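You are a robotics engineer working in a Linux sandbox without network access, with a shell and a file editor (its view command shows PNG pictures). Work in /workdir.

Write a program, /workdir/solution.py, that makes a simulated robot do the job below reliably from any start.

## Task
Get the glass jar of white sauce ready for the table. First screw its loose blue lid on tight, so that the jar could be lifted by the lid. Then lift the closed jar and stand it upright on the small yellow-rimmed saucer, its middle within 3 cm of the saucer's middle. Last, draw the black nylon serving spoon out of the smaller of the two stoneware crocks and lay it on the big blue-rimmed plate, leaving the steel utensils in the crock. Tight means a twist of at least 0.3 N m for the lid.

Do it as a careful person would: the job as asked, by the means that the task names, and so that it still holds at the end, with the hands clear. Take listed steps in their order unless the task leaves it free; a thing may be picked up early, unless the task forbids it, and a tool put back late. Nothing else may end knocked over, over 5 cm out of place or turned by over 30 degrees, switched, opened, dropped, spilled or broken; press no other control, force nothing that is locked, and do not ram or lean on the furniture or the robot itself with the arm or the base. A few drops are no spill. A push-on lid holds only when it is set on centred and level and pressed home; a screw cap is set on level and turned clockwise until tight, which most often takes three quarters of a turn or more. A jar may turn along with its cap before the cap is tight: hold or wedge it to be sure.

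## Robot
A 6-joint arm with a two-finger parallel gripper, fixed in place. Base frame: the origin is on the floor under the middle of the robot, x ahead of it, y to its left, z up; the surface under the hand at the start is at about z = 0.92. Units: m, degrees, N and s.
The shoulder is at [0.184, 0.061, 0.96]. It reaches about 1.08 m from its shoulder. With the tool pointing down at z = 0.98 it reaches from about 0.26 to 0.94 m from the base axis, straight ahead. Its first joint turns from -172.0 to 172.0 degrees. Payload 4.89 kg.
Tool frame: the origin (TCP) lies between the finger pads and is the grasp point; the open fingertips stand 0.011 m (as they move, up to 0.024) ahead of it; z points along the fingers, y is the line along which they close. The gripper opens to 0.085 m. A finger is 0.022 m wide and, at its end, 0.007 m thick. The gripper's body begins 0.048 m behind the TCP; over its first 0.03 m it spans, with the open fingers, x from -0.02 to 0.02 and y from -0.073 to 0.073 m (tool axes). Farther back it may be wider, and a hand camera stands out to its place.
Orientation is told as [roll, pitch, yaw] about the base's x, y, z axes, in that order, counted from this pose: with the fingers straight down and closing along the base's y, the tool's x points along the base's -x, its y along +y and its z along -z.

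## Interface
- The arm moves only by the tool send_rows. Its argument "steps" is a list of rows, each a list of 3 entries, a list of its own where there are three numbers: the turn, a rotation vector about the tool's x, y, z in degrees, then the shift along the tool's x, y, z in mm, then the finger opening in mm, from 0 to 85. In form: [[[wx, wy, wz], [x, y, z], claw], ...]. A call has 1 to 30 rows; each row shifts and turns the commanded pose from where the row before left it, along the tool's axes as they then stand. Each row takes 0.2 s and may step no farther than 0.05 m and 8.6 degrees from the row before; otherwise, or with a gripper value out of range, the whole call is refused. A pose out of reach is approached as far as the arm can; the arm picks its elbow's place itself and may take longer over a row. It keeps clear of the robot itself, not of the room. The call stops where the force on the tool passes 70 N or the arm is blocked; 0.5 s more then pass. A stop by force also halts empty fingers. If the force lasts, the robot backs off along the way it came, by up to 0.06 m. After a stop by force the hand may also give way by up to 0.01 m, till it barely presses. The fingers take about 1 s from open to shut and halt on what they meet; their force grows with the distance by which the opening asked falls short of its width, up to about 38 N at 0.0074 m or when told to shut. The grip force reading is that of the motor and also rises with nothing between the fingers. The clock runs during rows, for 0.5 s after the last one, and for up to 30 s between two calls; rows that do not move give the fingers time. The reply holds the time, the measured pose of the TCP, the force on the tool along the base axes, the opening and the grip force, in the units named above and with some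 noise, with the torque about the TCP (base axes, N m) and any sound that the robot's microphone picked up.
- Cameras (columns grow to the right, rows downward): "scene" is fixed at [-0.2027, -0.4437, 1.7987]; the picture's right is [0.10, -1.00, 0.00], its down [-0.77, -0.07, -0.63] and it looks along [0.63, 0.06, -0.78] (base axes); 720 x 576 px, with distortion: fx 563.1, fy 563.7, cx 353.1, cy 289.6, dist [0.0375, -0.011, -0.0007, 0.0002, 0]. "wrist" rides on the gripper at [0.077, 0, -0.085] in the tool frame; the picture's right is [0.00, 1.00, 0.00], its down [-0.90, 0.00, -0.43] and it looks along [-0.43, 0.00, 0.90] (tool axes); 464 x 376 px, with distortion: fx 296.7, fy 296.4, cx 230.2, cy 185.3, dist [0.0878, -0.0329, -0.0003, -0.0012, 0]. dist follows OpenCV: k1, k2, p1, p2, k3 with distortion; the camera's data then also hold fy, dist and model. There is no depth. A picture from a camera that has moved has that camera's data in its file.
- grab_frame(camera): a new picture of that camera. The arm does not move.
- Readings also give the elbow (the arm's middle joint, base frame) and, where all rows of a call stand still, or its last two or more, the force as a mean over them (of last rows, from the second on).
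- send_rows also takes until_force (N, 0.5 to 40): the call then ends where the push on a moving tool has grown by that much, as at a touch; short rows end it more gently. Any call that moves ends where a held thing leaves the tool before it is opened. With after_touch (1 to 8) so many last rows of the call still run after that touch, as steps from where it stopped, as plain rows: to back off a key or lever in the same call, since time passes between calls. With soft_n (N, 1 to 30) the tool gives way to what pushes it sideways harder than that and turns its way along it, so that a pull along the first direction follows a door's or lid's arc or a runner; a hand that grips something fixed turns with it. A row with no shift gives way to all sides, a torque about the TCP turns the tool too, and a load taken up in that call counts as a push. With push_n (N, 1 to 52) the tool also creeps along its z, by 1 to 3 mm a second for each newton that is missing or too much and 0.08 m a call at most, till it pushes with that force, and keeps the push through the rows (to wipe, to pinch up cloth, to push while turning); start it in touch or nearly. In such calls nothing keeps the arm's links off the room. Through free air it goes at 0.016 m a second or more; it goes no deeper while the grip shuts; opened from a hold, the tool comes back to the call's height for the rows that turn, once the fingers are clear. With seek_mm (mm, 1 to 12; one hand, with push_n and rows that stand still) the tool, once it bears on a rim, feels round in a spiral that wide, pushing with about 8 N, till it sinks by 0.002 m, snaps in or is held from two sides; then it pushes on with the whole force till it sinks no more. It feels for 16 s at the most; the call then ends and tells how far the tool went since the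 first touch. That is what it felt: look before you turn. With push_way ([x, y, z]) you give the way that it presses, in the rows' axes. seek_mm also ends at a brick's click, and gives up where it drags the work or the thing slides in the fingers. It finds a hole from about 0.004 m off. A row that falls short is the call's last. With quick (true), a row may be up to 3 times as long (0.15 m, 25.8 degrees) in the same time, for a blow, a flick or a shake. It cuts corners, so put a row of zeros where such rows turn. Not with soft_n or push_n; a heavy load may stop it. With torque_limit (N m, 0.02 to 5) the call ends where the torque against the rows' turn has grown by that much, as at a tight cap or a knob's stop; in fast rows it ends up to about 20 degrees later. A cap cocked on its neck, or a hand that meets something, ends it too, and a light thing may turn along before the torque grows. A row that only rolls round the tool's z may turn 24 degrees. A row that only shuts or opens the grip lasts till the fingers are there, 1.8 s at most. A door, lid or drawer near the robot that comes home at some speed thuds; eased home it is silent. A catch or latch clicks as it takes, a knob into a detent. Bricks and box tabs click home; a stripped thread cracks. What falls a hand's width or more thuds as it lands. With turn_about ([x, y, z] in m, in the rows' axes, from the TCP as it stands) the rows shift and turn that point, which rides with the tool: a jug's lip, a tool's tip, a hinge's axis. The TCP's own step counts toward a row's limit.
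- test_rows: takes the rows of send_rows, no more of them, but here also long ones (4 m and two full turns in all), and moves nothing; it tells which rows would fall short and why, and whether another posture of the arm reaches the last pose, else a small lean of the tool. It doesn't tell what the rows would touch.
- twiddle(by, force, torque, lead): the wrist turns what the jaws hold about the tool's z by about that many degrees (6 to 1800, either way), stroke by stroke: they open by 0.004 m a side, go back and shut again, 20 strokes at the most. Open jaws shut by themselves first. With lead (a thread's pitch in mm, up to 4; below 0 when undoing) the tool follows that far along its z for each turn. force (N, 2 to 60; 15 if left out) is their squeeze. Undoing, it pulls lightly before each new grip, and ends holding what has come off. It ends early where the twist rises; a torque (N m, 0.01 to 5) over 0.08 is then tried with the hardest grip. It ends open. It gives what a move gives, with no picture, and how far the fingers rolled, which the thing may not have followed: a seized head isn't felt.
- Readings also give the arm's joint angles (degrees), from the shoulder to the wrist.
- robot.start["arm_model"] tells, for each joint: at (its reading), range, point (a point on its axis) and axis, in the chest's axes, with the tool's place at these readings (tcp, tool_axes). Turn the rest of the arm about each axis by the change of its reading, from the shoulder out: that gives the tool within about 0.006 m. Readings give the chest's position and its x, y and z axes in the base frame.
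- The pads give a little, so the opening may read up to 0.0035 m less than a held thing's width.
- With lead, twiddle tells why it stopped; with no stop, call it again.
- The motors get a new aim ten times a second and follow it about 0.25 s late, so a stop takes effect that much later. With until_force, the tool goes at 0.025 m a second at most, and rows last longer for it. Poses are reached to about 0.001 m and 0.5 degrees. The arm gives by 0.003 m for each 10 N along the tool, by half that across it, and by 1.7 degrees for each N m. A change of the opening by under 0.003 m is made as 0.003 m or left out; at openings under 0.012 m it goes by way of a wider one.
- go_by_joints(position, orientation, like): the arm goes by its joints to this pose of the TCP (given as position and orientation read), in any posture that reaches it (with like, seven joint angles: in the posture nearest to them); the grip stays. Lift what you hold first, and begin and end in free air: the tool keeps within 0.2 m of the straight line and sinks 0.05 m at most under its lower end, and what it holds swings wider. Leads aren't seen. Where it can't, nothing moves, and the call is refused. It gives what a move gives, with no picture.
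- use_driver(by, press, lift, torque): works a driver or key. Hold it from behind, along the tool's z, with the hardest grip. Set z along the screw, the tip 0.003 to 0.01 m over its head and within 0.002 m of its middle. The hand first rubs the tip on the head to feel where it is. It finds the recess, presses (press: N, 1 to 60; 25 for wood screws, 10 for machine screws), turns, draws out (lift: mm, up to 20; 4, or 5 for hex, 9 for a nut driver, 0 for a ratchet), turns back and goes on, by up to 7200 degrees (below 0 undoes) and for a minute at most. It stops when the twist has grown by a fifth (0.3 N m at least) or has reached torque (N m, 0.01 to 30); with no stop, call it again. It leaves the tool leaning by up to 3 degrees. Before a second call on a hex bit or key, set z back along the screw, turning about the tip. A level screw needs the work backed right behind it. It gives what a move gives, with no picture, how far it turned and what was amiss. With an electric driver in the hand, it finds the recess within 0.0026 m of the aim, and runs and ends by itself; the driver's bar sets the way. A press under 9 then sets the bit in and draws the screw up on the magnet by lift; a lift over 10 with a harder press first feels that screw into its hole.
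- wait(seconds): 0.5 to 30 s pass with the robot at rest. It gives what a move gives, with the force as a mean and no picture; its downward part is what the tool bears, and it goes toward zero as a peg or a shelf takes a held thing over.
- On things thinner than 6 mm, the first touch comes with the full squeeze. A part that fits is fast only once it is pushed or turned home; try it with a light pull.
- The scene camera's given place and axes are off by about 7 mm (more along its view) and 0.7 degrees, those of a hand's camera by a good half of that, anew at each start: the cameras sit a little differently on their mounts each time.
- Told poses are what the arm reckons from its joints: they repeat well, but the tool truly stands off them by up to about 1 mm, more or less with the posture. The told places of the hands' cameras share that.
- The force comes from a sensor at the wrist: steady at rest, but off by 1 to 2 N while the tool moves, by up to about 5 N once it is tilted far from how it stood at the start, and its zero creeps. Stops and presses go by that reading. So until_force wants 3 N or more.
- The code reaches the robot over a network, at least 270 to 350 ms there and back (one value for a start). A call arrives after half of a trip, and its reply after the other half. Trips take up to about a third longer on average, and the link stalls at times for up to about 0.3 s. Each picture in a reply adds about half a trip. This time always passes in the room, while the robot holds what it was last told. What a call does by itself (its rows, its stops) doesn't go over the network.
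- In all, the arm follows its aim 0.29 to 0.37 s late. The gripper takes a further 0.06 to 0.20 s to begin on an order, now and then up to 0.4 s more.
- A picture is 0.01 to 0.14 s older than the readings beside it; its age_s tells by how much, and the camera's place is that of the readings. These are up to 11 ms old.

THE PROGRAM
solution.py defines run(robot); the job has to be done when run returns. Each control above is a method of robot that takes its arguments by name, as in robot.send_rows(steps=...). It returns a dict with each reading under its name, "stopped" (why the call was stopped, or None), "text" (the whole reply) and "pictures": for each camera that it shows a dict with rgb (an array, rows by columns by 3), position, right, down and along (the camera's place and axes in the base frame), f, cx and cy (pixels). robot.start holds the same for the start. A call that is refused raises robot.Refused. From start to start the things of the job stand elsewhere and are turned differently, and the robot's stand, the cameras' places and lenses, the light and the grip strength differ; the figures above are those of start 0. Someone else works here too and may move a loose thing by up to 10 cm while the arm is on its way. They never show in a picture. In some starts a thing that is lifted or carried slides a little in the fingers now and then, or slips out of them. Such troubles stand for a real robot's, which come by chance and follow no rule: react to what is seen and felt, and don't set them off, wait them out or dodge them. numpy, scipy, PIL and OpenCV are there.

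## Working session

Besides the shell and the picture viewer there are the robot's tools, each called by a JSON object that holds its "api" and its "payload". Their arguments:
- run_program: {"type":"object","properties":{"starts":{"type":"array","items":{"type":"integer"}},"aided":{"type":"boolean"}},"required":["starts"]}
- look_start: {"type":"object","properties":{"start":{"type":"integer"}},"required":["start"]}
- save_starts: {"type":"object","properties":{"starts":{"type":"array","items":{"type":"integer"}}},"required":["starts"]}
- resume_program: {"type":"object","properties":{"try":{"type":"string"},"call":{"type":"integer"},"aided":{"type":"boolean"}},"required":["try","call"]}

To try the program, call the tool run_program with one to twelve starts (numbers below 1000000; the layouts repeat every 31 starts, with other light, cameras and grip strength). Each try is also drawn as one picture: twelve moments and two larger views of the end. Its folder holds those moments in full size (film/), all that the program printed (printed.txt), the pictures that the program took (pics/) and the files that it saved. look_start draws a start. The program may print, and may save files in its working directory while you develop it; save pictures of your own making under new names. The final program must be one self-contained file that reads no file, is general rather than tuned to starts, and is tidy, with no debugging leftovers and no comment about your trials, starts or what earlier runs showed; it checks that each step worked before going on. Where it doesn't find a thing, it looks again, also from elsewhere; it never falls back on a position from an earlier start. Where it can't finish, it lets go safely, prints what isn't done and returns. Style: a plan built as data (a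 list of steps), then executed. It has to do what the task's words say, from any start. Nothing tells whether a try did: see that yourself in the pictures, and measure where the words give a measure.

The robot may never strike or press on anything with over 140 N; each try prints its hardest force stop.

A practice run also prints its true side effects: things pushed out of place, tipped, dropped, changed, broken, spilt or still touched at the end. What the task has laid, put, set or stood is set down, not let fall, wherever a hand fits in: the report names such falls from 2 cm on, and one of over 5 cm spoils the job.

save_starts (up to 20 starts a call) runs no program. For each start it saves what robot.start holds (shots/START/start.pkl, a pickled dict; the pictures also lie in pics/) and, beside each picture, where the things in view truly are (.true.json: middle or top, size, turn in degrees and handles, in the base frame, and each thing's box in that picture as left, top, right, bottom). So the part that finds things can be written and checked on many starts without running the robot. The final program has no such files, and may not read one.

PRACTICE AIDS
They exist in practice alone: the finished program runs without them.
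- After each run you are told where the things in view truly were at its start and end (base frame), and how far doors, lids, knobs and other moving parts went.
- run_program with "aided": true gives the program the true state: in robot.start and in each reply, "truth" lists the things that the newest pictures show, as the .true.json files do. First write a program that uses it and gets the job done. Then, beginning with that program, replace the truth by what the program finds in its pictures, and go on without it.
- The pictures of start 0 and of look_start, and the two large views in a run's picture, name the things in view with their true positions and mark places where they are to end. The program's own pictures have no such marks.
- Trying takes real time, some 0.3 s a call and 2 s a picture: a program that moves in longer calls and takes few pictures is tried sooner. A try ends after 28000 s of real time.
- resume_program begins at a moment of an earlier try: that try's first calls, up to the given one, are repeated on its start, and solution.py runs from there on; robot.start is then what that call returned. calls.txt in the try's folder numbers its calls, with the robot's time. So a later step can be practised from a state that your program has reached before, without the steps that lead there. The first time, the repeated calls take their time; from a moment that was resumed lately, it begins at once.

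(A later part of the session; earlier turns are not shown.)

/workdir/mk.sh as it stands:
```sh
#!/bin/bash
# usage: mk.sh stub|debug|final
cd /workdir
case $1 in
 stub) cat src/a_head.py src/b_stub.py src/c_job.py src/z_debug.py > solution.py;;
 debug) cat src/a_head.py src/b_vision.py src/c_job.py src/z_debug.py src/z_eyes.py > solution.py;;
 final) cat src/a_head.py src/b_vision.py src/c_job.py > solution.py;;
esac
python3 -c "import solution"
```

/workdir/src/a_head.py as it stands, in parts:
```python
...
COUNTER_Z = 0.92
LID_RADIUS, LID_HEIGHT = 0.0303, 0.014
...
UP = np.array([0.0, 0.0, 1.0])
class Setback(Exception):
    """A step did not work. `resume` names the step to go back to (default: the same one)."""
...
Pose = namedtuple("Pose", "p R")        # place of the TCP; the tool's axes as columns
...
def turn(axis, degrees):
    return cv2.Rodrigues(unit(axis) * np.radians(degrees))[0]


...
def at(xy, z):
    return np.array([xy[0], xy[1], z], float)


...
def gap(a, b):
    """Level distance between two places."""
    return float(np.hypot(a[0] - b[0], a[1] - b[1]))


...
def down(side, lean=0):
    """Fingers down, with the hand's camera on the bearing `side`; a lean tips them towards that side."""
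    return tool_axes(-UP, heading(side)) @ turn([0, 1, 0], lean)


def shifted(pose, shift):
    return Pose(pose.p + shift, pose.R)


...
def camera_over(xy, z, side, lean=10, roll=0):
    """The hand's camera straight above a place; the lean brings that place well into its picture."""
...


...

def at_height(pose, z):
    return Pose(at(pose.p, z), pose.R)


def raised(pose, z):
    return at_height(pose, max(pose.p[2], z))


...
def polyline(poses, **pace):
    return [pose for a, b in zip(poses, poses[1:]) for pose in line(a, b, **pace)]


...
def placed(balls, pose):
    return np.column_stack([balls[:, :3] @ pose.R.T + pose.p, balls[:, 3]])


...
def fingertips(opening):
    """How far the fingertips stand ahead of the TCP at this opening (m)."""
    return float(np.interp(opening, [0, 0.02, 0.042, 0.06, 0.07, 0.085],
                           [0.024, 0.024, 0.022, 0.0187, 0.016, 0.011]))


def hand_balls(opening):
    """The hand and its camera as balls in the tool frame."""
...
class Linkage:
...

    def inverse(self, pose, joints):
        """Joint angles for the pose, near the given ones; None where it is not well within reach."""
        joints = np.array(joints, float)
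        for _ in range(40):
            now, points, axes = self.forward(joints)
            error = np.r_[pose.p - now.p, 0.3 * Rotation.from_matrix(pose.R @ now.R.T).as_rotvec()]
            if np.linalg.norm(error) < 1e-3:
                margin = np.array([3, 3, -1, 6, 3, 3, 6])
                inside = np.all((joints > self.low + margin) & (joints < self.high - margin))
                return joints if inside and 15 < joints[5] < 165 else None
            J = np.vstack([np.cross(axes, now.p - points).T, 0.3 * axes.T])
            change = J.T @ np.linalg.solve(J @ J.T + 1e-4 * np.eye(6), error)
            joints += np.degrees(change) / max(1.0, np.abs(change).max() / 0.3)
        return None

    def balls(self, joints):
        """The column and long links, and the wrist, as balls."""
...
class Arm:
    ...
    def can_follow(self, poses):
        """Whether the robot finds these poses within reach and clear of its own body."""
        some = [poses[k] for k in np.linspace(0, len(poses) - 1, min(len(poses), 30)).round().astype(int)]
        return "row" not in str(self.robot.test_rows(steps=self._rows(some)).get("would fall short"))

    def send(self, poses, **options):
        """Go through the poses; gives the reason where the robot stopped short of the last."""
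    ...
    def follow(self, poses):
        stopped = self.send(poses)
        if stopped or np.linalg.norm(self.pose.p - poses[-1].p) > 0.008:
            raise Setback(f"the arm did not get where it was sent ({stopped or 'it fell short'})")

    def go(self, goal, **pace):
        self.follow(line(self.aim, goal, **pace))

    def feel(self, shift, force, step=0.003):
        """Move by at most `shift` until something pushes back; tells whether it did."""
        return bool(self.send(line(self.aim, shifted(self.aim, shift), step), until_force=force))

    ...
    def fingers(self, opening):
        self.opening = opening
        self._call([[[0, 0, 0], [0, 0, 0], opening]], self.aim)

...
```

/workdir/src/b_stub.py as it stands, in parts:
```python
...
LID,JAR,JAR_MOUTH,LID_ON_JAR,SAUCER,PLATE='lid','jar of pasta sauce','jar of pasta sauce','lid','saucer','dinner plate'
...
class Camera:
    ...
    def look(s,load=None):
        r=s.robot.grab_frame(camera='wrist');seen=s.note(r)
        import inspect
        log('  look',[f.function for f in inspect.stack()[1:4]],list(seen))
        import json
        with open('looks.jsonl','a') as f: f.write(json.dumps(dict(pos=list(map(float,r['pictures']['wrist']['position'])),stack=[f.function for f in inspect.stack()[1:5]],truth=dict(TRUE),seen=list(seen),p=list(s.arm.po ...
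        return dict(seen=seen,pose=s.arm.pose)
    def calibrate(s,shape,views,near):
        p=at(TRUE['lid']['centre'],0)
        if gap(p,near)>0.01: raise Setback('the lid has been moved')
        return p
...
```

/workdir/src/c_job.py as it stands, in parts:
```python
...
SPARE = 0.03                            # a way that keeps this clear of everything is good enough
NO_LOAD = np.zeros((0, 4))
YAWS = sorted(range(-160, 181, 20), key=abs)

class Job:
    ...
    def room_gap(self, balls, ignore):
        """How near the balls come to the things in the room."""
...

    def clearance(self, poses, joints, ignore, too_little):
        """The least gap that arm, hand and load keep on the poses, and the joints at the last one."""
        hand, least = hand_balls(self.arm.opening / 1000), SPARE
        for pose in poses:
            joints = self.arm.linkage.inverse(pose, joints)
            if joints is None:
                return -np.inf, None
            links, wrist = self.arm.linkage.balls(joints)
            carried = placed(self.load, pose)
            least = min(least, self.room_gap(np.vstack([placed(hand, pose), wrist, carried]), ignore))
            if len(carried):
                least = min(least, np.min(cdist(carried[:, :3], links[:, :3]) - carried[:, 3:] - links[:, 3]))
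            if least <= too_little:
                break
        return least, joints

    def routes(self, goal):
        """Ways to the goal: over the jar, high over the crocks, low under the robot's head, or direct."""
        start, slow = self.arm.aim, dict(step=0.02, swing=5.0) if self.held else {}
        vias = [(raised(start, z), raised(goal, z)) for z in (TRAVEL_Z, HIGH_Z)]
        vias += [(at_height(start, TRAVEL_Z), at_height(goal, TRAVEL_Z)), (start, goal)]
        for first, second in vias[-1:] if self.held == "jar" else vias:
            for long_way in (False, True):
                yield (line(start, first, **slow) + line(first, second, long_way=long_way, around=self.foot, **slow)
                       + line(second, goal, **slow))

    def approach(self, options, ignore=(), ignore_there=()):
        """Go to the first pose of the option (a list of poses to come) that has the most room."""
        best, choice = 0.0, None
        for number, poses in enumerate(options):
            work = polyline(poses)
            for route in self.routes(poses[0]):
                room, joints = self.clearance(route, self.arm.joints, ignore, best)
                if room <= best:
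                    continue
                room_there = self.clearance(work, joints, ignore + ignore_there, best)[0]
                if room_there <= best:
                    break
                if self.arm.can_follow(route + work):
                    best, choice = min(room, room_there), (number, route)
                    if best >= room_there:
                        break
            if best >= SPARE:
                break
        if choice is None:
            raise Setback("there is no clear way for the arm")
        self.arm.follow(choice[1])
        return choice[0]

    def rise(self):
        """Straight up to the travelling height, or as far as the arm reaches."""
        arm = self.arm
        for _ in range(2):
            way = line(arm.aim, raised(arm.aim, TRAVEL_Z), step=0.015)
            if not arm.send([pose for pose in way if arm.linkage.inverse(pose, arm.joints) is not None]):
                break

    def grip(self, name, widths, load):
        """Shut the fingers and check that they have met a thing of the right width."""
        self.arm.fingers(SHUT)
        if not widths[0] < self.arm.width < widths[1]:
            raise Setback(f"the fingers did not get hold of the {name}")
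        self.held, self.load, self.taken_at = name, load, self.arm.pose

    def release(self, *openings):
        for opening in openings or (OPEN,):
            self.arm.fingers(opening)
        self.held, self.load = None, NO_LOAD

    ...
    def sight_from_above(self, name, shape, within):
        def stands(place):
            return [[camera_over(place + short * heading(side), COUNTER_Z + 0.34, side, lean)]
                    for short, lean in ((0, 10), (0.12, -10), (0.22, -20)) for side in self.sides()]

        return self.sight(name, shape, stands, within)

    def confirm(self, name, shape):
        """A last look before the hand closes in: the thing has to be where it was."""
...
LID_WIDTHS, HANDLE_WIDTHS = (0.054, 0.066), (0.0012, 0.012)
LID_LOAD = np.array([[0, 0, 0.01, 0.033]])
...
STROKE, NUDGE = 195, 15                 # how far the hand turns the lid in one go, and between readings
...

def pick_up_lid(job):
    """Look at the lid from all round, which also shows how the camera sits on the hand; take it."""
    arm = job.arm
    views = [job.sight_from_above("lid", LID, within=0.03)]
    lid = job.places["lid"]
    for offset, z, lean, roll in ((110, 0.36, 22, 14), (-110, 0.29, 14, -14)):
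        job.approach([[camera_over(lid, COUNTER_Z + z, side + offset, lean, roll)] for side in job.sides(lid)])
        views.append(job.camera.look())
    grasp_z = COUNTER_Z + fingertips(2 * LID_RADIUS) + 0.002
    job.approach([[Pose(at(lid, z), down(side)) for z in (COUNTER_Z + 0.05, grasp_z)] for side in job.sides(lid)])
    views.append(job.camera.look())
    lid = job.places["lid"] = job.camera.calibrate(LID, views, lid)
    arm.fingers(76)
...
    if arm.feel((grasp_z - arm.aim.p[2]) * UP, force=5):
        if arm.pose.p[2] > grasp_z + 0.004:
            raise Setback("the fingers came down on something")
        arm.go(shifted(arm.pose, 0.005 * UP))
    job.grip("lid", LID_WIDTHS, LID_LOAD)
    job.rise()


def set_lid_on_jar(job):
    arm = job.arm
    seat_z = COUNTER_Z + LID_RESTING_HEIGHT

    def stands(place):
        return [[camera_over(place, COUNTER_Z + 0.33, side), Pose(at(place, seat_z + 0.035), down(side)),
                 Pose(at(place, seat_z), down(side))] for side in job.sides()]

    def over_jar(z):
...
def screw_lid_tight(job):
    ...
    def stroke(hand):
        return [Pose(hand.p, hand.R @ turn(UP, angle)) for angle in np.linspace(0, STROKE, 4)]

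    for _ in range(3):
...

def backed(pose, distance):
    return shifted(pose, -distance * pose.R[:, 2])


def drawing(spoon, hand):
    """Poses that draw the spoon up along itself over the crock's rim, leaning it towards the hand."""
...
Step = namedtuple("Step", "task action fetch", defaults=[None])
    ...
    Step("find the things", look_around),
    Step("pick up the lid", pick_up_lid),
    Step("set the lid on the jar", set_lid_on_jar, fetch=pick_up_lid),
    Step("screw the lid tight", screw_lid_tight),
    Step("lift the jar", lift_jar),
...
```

View /workdir/v/a.png

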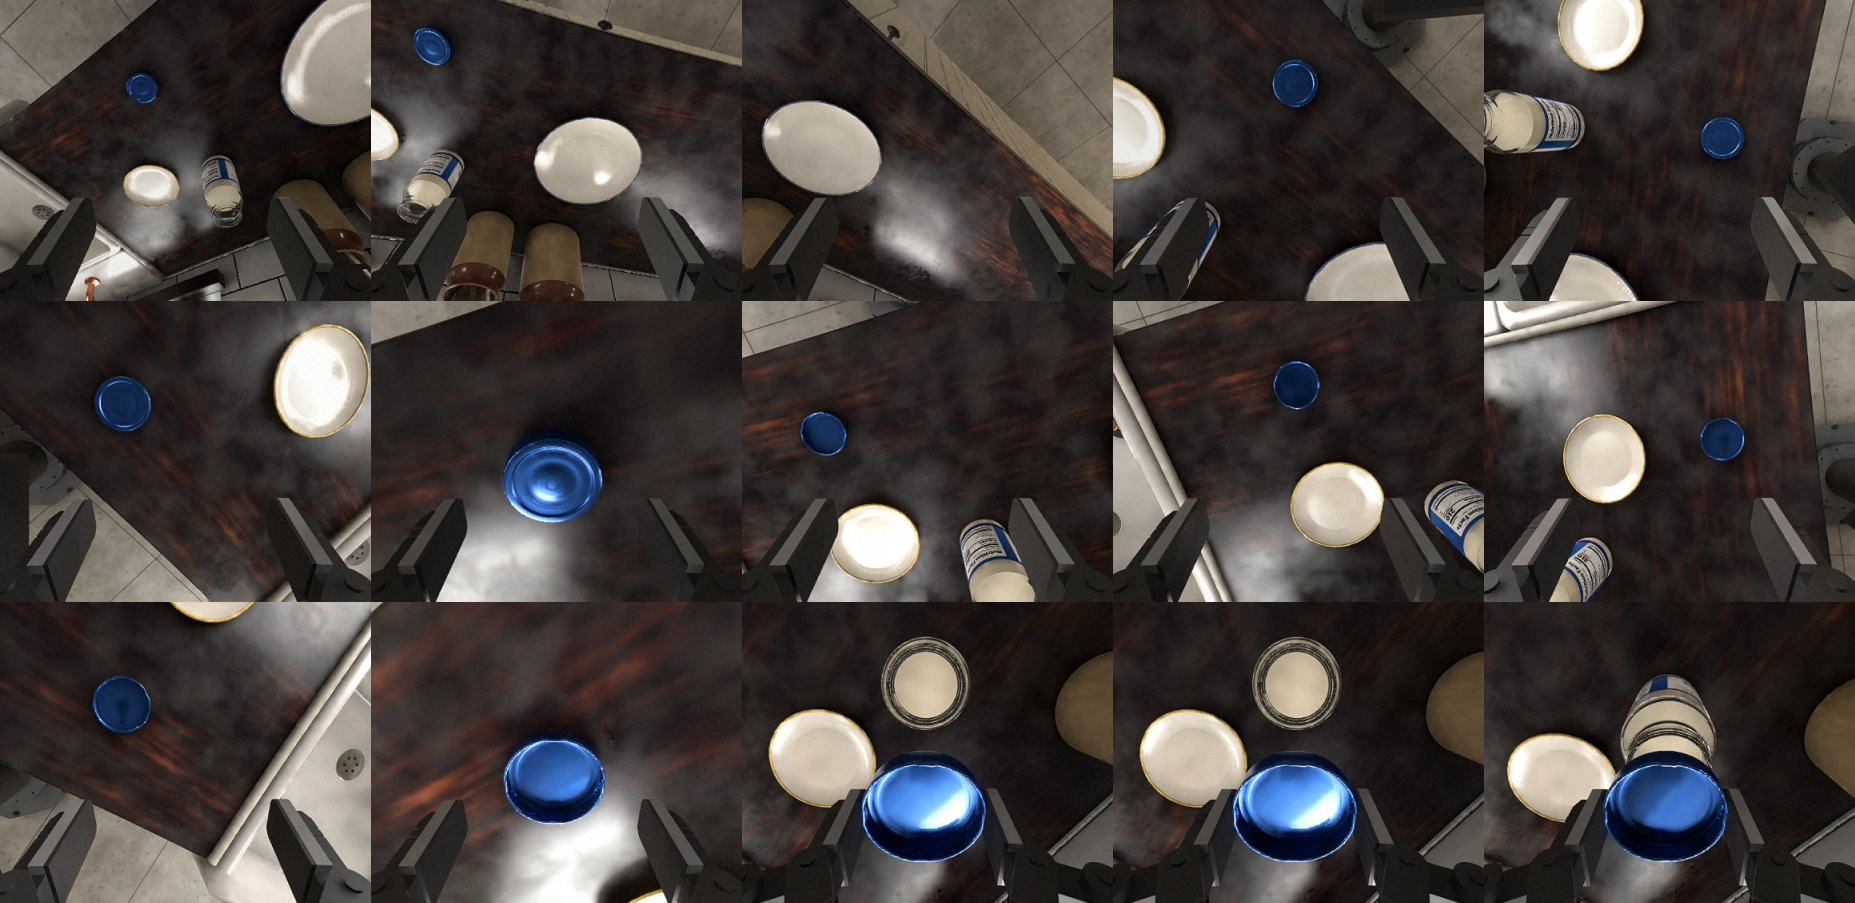

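```bash
cd /workdir; python3 - <<'E'
s=open('src/a_head.py').read()
s=s.replace('''        """Joint angles for the pose, near the given ones; None where it is not well within reach."""''','''        """Joint angles for the pose, near the given ones; None where it is out of reach."""''')
s=s.replace('''                margin = np.array([3, 3, -1, 6, 3, 3, 6])
                inside = np.all((joints > self.low + margin) & (joints < self.high - margin))
                return joints if inside and 15 < joints[5] < 165 else None
''','''                return joints if self.play(joints) > 0 else None
''')
s=s.replace('''    def inverse(self''','''    def play(self, joints):
        """How far the joints are from their ends, and the wrist from flipping over (degrees)."""
        ends = np.minimum(joints - self.low, self.high - joints)[self.high > self.low]
        return min(ends.min(), 80 - abs(joints[5] - 90))

    def inverse(self''')
open('src/a_head.py','w').write(s)

s=open('src/c_job.py').read()
old=s[s.index("    def clearance(self"):s.index("    def routes(self")]
new='''    def room(self, pose, joints, ignore):
        """The least gap that arm, hand and load keep at a pose; a joint near its end counts as a small gap."""
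        links, wrist = self.arm.linkage.balls(joints)
        carried = placed(self.load, pose)
        hand = placed(hand_balls(self.arm.opening / 1000), pose)
        to_links = cdist(carried[:, :3], links[:, :3]) - carried[:, 3:] - links[:, 3]
        return min(self.room_gap(np.vstack([hand, wrist, carried]), ignore), to_links.min(initial=np.inf),
                   SPARE * self.arm.linkage.play(joints) / 12)

    def risk(self, poses, joints, ignore, limit, least_room=0.0):
        """How much the poses eat into the spare room (counted up to the limit), and the joints at the last."""
        total = 0.0
        for pose in poses:
            joints = self.arm.linkage.inverse(pose, joints)
            room = -np.inf if joints is None else self.room(pose, joints, ignore)
            total += max(0.0, 1 - room / SPARE) ** 2
            if room < least_room or total >= limit:
                return np.inf, None
        return total, joints

'''
s=s.replace(old,new)
old=s[s.index("    def approach(self"):s.index("    def rise(self")]
new='''    def approach(self, options, ignore=(), ignore_there=()):
        """Go to the first pose of the safest option (each a list of poses to come); gives its number."""
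        arm, best, choice = self.arm, np.inf, None
        least_room = min(0.0, self.room(arm.aim, arm.joints, ignore) - 0.004)
        for number, poses in enumerate(options):
            work = polyline(poses)
            for route in self.routes(poses[0]):
                on_way, joints = self.risk(route, arm.joints, ignore, best, least_room)
                if joints is None:
                    continue
                there, joints = self.risk(work, joints, ignore + ignore_there, best)
                if joints is None:
                    break
                if on_way + there < best and arm.can_follow(route + work):
                    best, choice = on_way + there - SLIGHT_RISK, (number, route)
                if best <= there:
                    break
            if best <= 0:
                break
        if choice is None:
            raise Setback("there is no clear way for the arm")
        arm.follow(choice[1])
        return choice[0]

'''
s=s.replace(old,new)
s=s.replace("NO_LOAD = np.zeros((0, 4))\n","SLIGHT_RISK = 0.3                       # a less handy way has to be safer by this much\nNO_LOAD = np.zeros((0, 4))\n")
s=s.replace('''            if not arm.send([pose for pose in way if arm.linkage.inverse(pose, arm.joints) is not None]):
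                break
''','''            joints = [arm.linkage.inverse(pose, arm.joints) for pose in way]
            if not arm.send([pose for pose, q in zip(way, joints) if q is not None and arm.linkage.play(q) > 6]):
                break
''')
s=s.replace('''        return [Pose(hand.p, hand.R @ turn(UP, angle)) for angle in np.linspace(0, STROKE, 4)]
''','''        poses = [Pose(hand.p, hand.R @ turn(UP, angle)) for angle in np.linspace(0, STROKE, 4)]
        return poses + [raised(poses[-1], TRAVEL_Z)]
''')
old=s[s.index("def pick_up_lid("):s.index("def set_lid_on_jar(")]
new='''def lid_lies_open(job):
    """Touch the middle of the lid with the shut fingers: they go deeper if its hollow side is up."""
    arm, top = job.arm, COUNTER_Z + LID_HEIGHT + fingertips(0)
    job.sight_from_above("lid", LID, within=0.03)
    lid = job.places["lid"]
    arm.fingers(4)
    job.approach([[Pose(at(lid, z), down(side)) for z in (top + 0.015, top - 0.007)] for side in job.sides(lid)])
    met = arm.feel(-0.022 * UP, force=3, step=0.002)
    arm.go(at_height(arm.aim, top + 0.02))
    job.release()
    job.confirm("lid", LID)
    return not met


def quarter_turn(lid, side, first):
    """The hand's poses that tip the lid from lying onto its edge, or else from its edge to lying."""
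    low, high = LID_HEIGHT / 2 + 0.002, LID_RADIUS + 0.001
    hold = np.array([-0.007 if first else 0.007, 0, 0.014])
    heights = (low, high) if first else (LID_RADIUS, low + 0.001)
    return [Pose(at(lid, COUNTER_Z + z) - down(side, lean) @ hold, down(side, lean))
            for z, lean in ((heights[0], -45), (0.05, -45), (0.05, 45), (heights[1], 45))]


def turn_lid_top_up(job):
    """A lid that lies on its top is tipped onto its edge, gripped afresh and tipped on."""
    arm = job.arm
    for _ in range(3):
        if not lid_lies_open(job):
            return
        lid, sides = job.places["lid"], job.sides()
        plans = [[quarter_turn(lid, side, first) for first in (True, False)] for side in sides]
        first, second = plans[job.approach([[shifted(a[0], 0.05 * UP)] + a + b for a, b in plans])]
        job.confirm("lid", LID)
        for poses in (first, second):
            arm.go(poses[0], step=0.008, swing=5)
            job.grip("lid", LID_WIDTHS, LID_LOAD)
            arm.follow(polyline(poses, step=0.008, swing=5))
            job.release(72)
        arm.go(backed(arm.aim, 0.05), step=0.015)
        job.rise()
    raise Setback("the lid still lies on its top")


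def pick_up_lid(job):
    """Look at the lid from all round, which also shows how the camera sits on the hand; take it."""
    arm, grasp_z = job.arm, COUNTER_Z + fingertips(2 * LID_RADIUS) + 0.002
    views = [job.sight_from_above("lid", LID, within=0.03)]
    lid = job.places["lid"]
    for offset, z, lean, roll in ((110, 0.36, 22, 14), (-110, 0.31, 14, -14)):
        job.approach([[camera_over(lid, COUNTER_Z + z, side + offset, lean, roll)] for side in job.sides(lid)])
        views.append(job.camera.look())
    job.approach([[Pose(at(lid, z), down(side)) for z in (COUNTER_Z + 0.05, grasp_z)] for side in job.sides(lid)])
    views.append(job.camera.look())
    lid = job.places["lid"] = job.camera.calibrate(LID, views, lid)
    arm.fingers(76)
    arm.go(Pose(at(lid, COUNTER_Z + 0.04), arm.aim.R))
    if arm.feel((grasp_z - arm.aim.p[2]) * UP, force=5):
        if arm.pose.p[2] > grasp_z + 0.004:
            raise Setback("the fingers came down on something")
        arm.go(shifted(arm.pose, 0.005 * UP))
    job.grip("lid", LID_WIDTHS, LID_LOAD)
    job.rise()


'''
s=s.replace(old,new)
s=s.replace('''    Step("pick up the lid", pick_up_lid),
    Step("set the lid on the jar", set_lid_on_jar, fetch=pick_up_lid),
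''','''    Step("have the lid lie top up", turn_lid_top_up),
    Step("pick up the lid", pick_up_lid, fetch=turn_lid_top_up),
    Step("set the lid on the jar", set_lid_on_jar, fetch=turn_lid_top_up),
''')
s=s.replace('''def backed(pose, distance):
    return shifted(pose, -distance * pose.R[:, 2])


''','')
open('src/c_job.py','w').write(s)
s=open('src/a_head.py').read()
s=s.replace('''def at_height(''','''def backed(pose, distance):
    return shifted(pose, -distance * pose.R[:, 2])


def at_height(''')
open('src/a_head.py','w').write(s)
E
./mk.sh stub; sed -n 30,40p runs/016_start13/calls.txt; grep -n "held thing" runs/016_start13/calls.txt
```

```text
30 44.1 s send_rows
31 46.4 s send_rows
32 49.6 s send_rows
33 50.8 s send_rows
34 53.0 s send_rows
35 54.6 s send_rows
36 55.0 s test_rows
37 56.8 s send_rows
38 57.2 s grab_frame
39 57.7 s test_rows
40 60.2 s send_rows
```

```bash
cd /workdir; ls; cat mk.sh; wc -l src/*; cat src/a_head.py
```

```text
aided.py
geo.py
lg.sh
lib0.py
mk.sh
mont.py
off.py
pics
runs
shots
solution.py
sq.sh
src
start0
tab.py
v
#!/bin/bash
# usage: mk.sh stub|debug|final
cd /workdir
case $1 in
 stub) cat src/a_head.py src/b_stub.py src/c_job.py src/z_debug.py > solution.py;;
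 debug) cat src/a_head.py src/b_vision.py src/c_job.py src/z_debug.py src/z_eyes.py > solution.py;;
 final) cat src/a_head.py src/b_vision.py src/c_job.py > solution.py;;
esac
python3 -c "import solution"
  349 src/a_head.py
   53 src/b_stub.py
  548 src/c_job.py
   38 src/z_debug.py
  988 total
"""Screw the lid on the sauce jar, stand the jar on the saucer, lay the black spoon on the plate.

All lengths are in metres and all angles in degrees, in the robot's base frame unless a name says
otherwise. The job is the list PLAN at the end of the file; run() works through it.
"""
from collections import Counter, namedtuple
from contextlib import suppress

import cv2
import numpy as np
from scipy.ndimage import map_coordinates
from scipy.optimize import least_squares
from scipy.spatial.distance import cdist
from scipy.spatial.transform import Rotation

# ---------------------------------------------------------------- the things and the hand

COUNTER_Z = 0.92
LID_RADIUS, LID_HEIGHT = 0.0303, 0.014
JAR_RADIUS, JAR_HEIGHT, CLOSED_JAR_HEIGHT = 0.038, 0.158, 0.162
LID_RESTING_HEIGHT = 0.164              # top of a lid that sits on the neck, not yet screwed down
SAUCER_FLOOR, PLATE_FLOOR = 0.007, 0.010
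SPOON_LENGTH = 0.338
BOWL_HALF = np.array([0.044, 0.0265, 0.0045])   # half length, width and thickness of the spoon's bowl
NECK = 0.055                            # the spoon is held this far from the middle of its bowl
SMALL_CROCK_HEIGHT = 0.191
WALL_GAP = 0.085                        # the crocks' middles stand at least this far before the wall
MUGS_Z, MUGS_DEPTH = COUNTER_Z + 0.47, 0.13     # mugs hang on that wall from this height on

# The room that each thing takes up, as upright cylinders: (part, radius, bottom, top).
BULK = {
    "jar": [("jar", JAR_RADIUS, 0, 0.17)],
    "saucer": [("saucer", 0.07, 0, 0.019)],
    "plate": [("plate", 0.125, 0, 0.024)],
    "crock": [("crock", 0.068, 0, 0.195), ("utensils", 0.09, 0.19, 0.25), ("utensils", 0.12, 0.25, 0.32)],
    "big crock": [("big crock", 0.082, 0, 0.21), ("utensils", 0.12, 0.21, 0.35)],
}

OPEN, SHUT = 85, 0                      # finger openings, mm
PALM = 0.0475                           # the open hand bears on a lid this far behind the TCP
CAMERA_PLACE = np.array([0.077, 0.0, -0.085])
CAMERA_AXES = np.column_stack([[0, 1, 0], [-0.9035, 0, -0.4287], [-0.4287, 0, 0.9035]])
WORK_POSTURE = [-45, -5, 0, 80, 75, 90, 0]      # elbow up, wrist down, roll in mid range
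TRAVEL_Z = COUNTER_Z + 0.210            # the hand and a held lid pass over the jar at this height
HIGH_Z = COUNTER_Z + 0.39               # and over the utensils in the crocks at this one

TIGHT = 0.38                            # N m; the 0.3 that is asked for, with a margin
PALM_PUSH = 46                          # N; keeps the jar from turning along up to about 0.55 N m

UP = np.array([0.0, 0.0, 1.0])


class Setback(Exception):
    """A step did not work. `resume` names the step to go back to (default: the same one)."""

    def __init__(self, message, resume=None):
        super().__init__(message)
        self.resume = resume


# ---------------------------------------------------------------- geometry

Pose = namedtuple("Pose", "p R")        # place of the TCP; the tool's axes as columns
TOOL_DOWN = np.diag([-1.0, 1.0, -1.0])


def unit(v):
    v = np.asarray(v, float)
    return v / np.linalg.norm(v)


def turn(axis, degrees):
    return cv2.Rodrigues(unit(axis) * np.radians(degrees))[0]


def angle_between(R1, R2):
    return np.degrees(Rotation.from_matrix(R1.T @ R2).magnitude())


def at(xy, z):
    return np.array([xy[0], xy[1], z], float)


def heading(degrees):
    return np.array([np.cos(np.radians(degrees)), np.sin(np.radians(degrees)), 0.0])


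def bearing(v):
    return np.degrees(np.arctan2(v[1], v[0]))


def wrapped(degrees):
    return (degrees + 180) % 360 - 180


def gap(a, b):
    """Level distance between two places."""
    return float(np.hypot(a[0] - b[0], a[1] - b[1]))


def basis(first, towards):
    """Right-handed axes: the first as given, the second as near to `towards` as it can be."""
    x = unit(first)
    y = unit(towards - x * (x @ towards))
    return np.column_stack([x, y, np.cross(x, y)])


def tool_axes(z, x_towards):
    return basis(z, x_towards)[:, [1, 2, 0]]


def down(side, lean=0):
    """Fingers down, with the hand's camera on the bearing `side`; a lean tips them towards that side."""
    return tool_axes(-UP, heading(side)) @ turn([0, 1, 0], lean)


def shifted(pose, shift):
    return Pose(pose.p + shift, pose.R)


def camera_at(place, R):
    return Pose(place - R @ CAMERA_PLACE, R)


def camera_over(xy, z, side, lean=10, roll=0):
    """The hand's camera straight above a place; the lean brings that place well into its picture."""
    return camera_at(at(xy, z), down(side, lean) @ turn([1, 0, 0], roll))


def camera_facing(place, target):
    """The hand's camera aimed at a target, hanging under the hand."""
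    along, lower, right = basis(target - place, UP).T
    axes = np.column_stack([-right, lower, along])
    return camera_at(place, Rotation.from_matrix(axes @ CAMERA_AXES.T).as_matrix())


def backed(pose, distance):
    return shifted(pose, -distance * pose.R[:, 2])


def at_height(pose, z):
    return Pose(at(pose.p, z), pose.R)


def raised(pose, z):
    return at_height(pose, max(pose.p[2], z))


def swung(pose, centre, R):
    return Pose(centre + R @ (pose.p - centre), R @ pose.R)


def line(start, goal, step=0.04, swing=8.0, long_way=False, around=None):
    """Poses on the way to the goal, each at most `step` and `swing` from the one before.

    The way is straight, or else an arc about the upright through the place `around`.
    """
    sweep, centre = 0.0, start.p
    if around is not None:
        sweep, centre = wrapped(bearing(goal.p - around) - bearing(start.p - around)), around
    goal = swung(goal, centre, turn(UP, -sweep))
    rotation = Rotation.from_matrix(start.R.T @ goal.R).as_rotvec()
    if long_way:
        rotation = rotation * (1 - 2 * np.pi / max(np.linalg.norm(rotation), 1e-6))
    shift = goal.p - start.p
    length = np.hypot(np.linalg.norm(shift), np.radians(sweep) * max(gap(start.p, centre), gap(goal.p, centre)))
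    count = int(np.ceil(max(1, length / step, (np.degrees(np.linalg.norm(rotation)) + abs(sweep)) / swing)))
    return [swung(Pose(start.p + shift * t, start.R @ cv2.Rodrigues(rotation * t)[0]), centre, turn(UP, sweep * t))
            for t in np.arange(1, count + 1) / count]


def polyline(poses, **pace):
    return [pose for a, b in zip(poses, poses[1:]) for pose in line(a, b, **pace)]


def beads(a, b, count, radius):
    """Balls (x, y, z, radius) along a rod."""
    return np.column_stack([np.linspace(a, b, count), np.full(count, radius)])


def seen_from(frame, pose):
    return Pose(frame.R.T @ (pose.p - frame.p), frame.R.T @ pose.R)


def placed(balls, pose):
    return np.column_stack([balls[:, :3] @ pose.R.T + pose.p, balls[:, 3]])


# ---------------------------------------------------------------- the arm

def fingertips(opening):
    """How far the fingertips stand ahead of the TCP at this opening (m)."""
    return float(np.interp(opening, [0, 0.02, 0.042, 0.06, 0.07, 0.085],
                           [0.024, 0.024, 0.022, 0.0187, 0.016, 0.011]))


def hand_balls(opening):
    """The hand and its camera as balls in the tool frame."""
    half = opening / 2
    finger = [(0, half + 0.004, 0.008, 0.012), (0, half + 0.012, -0.025, 0.018),
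              (0, 0.04 + 0.3 * half, -0.065, 0.022)]
    body = [(0, 0, -0.09, 0.04), (0, 0, -0.14, 0.045), (0, 0, -0.19, 0.045),
            (0.082, 0, -0.097, 0.028), (0.06, 0, -0.118, 0.02)]
    return np.array(finger + [(x, -y, z, r) for x, y, z, r in finger] + body)


class Linkage:
    """The arm's kinematics, to foresee reach, joint limits and where the links will be."""

    def __init__(self, start):
        model = start["arm_model"]
        origin, axes = np.array(start["chest position"]), np.array(start["chest axes"]).T
        self.zero = np.array(model["at"])
        self.low, self.high = np.array(model["range"]).T
        self.points = np.array(model["point"]) @ axes.T + origin
        self.axes = np.array(model["axis"]) @ axes.T
        self.tool = Pose(axes @ model["tcp"] + origin, axes @ np.array(model["tool_axes"]).T)
        self.foot = at(self.points[0], 0)

    def forward(self, joints):
        """The tool's pose, and a point and the direction of each joint's axis."""
        R, t, points, axes = np.eye(3), np.zeros(3), [], []
        for point, axis, angle in zip(self.points, self.axes, np.radians(joints - self.zero)):
            points.append(R @ point + t)
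            axes.append(R @ axis)
            Q = cv2.Rodrigues(axes[-1] * angle)[0]
            R, t = Q @ R, Q @ (t - points[-1]) + points[-1]
        return Pose(R @ self.tool.p + t, R @ self.tool.R), np.array(points), np.array(axes)

    def play(self, joints):
        """How far the joints are from their ends, and the wrist from flipping over (degrees)."""
        ends = np.minimum(joints - self.low, self.high - joints)[self.high > self.low]
        return min(ends.min(), 80 - abs(joints[5] - 90))

    def inverse(self, pose, joints):
        """Joint angles for the pose, near the given ones; None where it is out of reach."""
        joints = np.array(joints, float)
        for _ in range(40):
            now, points, axes = self.forward(joints)
            error = np.r_[pose.p - now.p, 0.3 * Rotation.from_matrix(pose.R @ now.R.T).as_rotvec()]
            if np.linalg.norm(error) < 1e-3:
                return joints if self.play(joints) > 0 else None
            J = np.vstack([np.cross(axes, now.p - points).T, 0.3 * axes.T])
            change = J.T @ np.linalg.solve(J @ J.T + 1e-4 * np.eye(6), error)
            joints += np.degrees(change) / max(1.0, np.abs(change).max() / 0.3)
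        return None

    def balls(self, joints):
        """The column and long links, and the wrist, as balls."""
        _, points, axes = self.forward(np.array(joints, float))
        shoulder, elbow, wrist1, wrist2, wrist3 = points[2:]
        across = axes[1]
        links = np.vstack([beads(points[0] - 0.15 * UP, points[0], 3, 0.08),
                           beads(shoulder, elbow, 9, 0.062),
                           beads(elbow - 0.13 * across, wrist1, 9, 0.05)])
        wrist = np.vstack([beads(wrist1 - 0.02 * across, wrist2, 4, 0.05), beads(wrist2, wrist3, 3, 0.05)])
        return links, wrist


class Arm:
    """Sends poses to the robot as rows and keeps track of the commanded pose and the readings."""

    def __init__(self, robot):
        self.robot = robot
        self.linkage = Linkage(robot.start)
        self.reading = robot.start
        self.aim = self.pose
        self.opening = round(min(OPEN, 1000 * self.width))

    @property
    def pose(self):
        R = Rotation.from_euler("xyz", self.reading["orientation"], degrees=True).as_matrix()
        return Pose(np.array(self.reading["position"]), R @ TOOL_DOWN)

    @property
    def joints(self):
        return np.array(self.reading["joint angles"])

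    @property
    def width(self):
        return self.reading["gripper_width"]

    @property
    def twist(self):
        """The torque against a clockwise turn of the downward tool (N m)."""
        return self.reading["ft_torque"][2]

    def _call(self, rows, aim, **options):
        self.reading = self.robot.send_rows(steps=rows, **options)
        pose = self.pose
        stopped = self.reading["stopped"]
        near = np.linalg.norm(pose.p - aim.p) < 0.002 and not stopped and "push_n" not in options
        self.aim = Pose(aim.p if near else pose.p, aim.R if angle_between(aim.R, pose.R) < 0.9 else pose.R)
        if stopped and "left the tool" in stopped and self.opening == SHUT:
            raise Setback("the held thing slipped out of the fingers")
        return stopped

    def _rows(self, poses):
        return [[Rotation.from_matrix(last.R.T @ pose.R).as_rotvec(degrees=True).tolist(),
                 (1000 * last.R.T @ (pose.p - last.p)).tolist(), self.opening]
                for last, pose in zip([self.aim] + poses, poses)]

    def can_follow(self, poses):
        """Whether the robot finds these poses within reach and clear of its own body."""
        some = [poses[k] for k in np.linspace(0, len(poses) - 1, min(len(poses), 30)).round().astype(int)]
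        return "row" not in str(self.robot.test_rows(steps=self._rows(some)).get("would fall short"))

    def send(self, poses, **options):
        """Go through the poses; gives the reason where the robot stopped short of the last."""
        for first in range(0, len(poses), 30):
            some = poses[first:first + 30]
            stopped = self._call(self._rows(some), some[-1], **options)
            if stopped:
                return stopped
        return None

    def follow(self, poses):
        stopped = self.send(poses)
        if stopped or np.linalg.norm(self.pose.p - poses[-1].p) > 0.008:
            raise Setback(f"the arm did not get where it was sent ({stopped or 'it fell short'})")

    def go(self, goal, **pace):
        self.follow(line(self.aim, goal, **pace))

    def feel(self, shift, force, step=0.003):
        """Move by at most `shift` until something pushes back; tells whether it did."""
        return bool(self.send(line(self.aim, shifted(self.aim, shift), step), until_force=force))

    def press(self, push, degrees=0.0, rows=6, **options):
        """Push along the tool's z while rolling round it (clockwise, seen from above)."""
        aim = Pose(self.aim.p, self.aim.R @ turn(UP, degrees))
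        return self._call([[[0, 0, degrees / rows], [0, 0, 0], self.opening]] * rows, aim, push_n=push, **options)

    def fingers(self, opening):
        self.opening = opening
        self._call([[[0, 0, 0], [0, 0, 0], opening]], self.aim)

    def burden(self):
        """The weight that the resting tool bears (N)."""
        self.reading = self.robot.wait(seconds=1.0)
        return -self.reading["force"][2]

    def change_posture(self, goal, joints):
        angles = Rotation.from_matrix(goal.R @ TOOL_DOWN).as_euler("xyz", degrees=True)
        self.reading = self.robot.go_by_joints(position=goal.p.tolist(), orientation=angles.tolist(),
                                               like=[float(j) for j in joints])
        self.aim = self.pose
```

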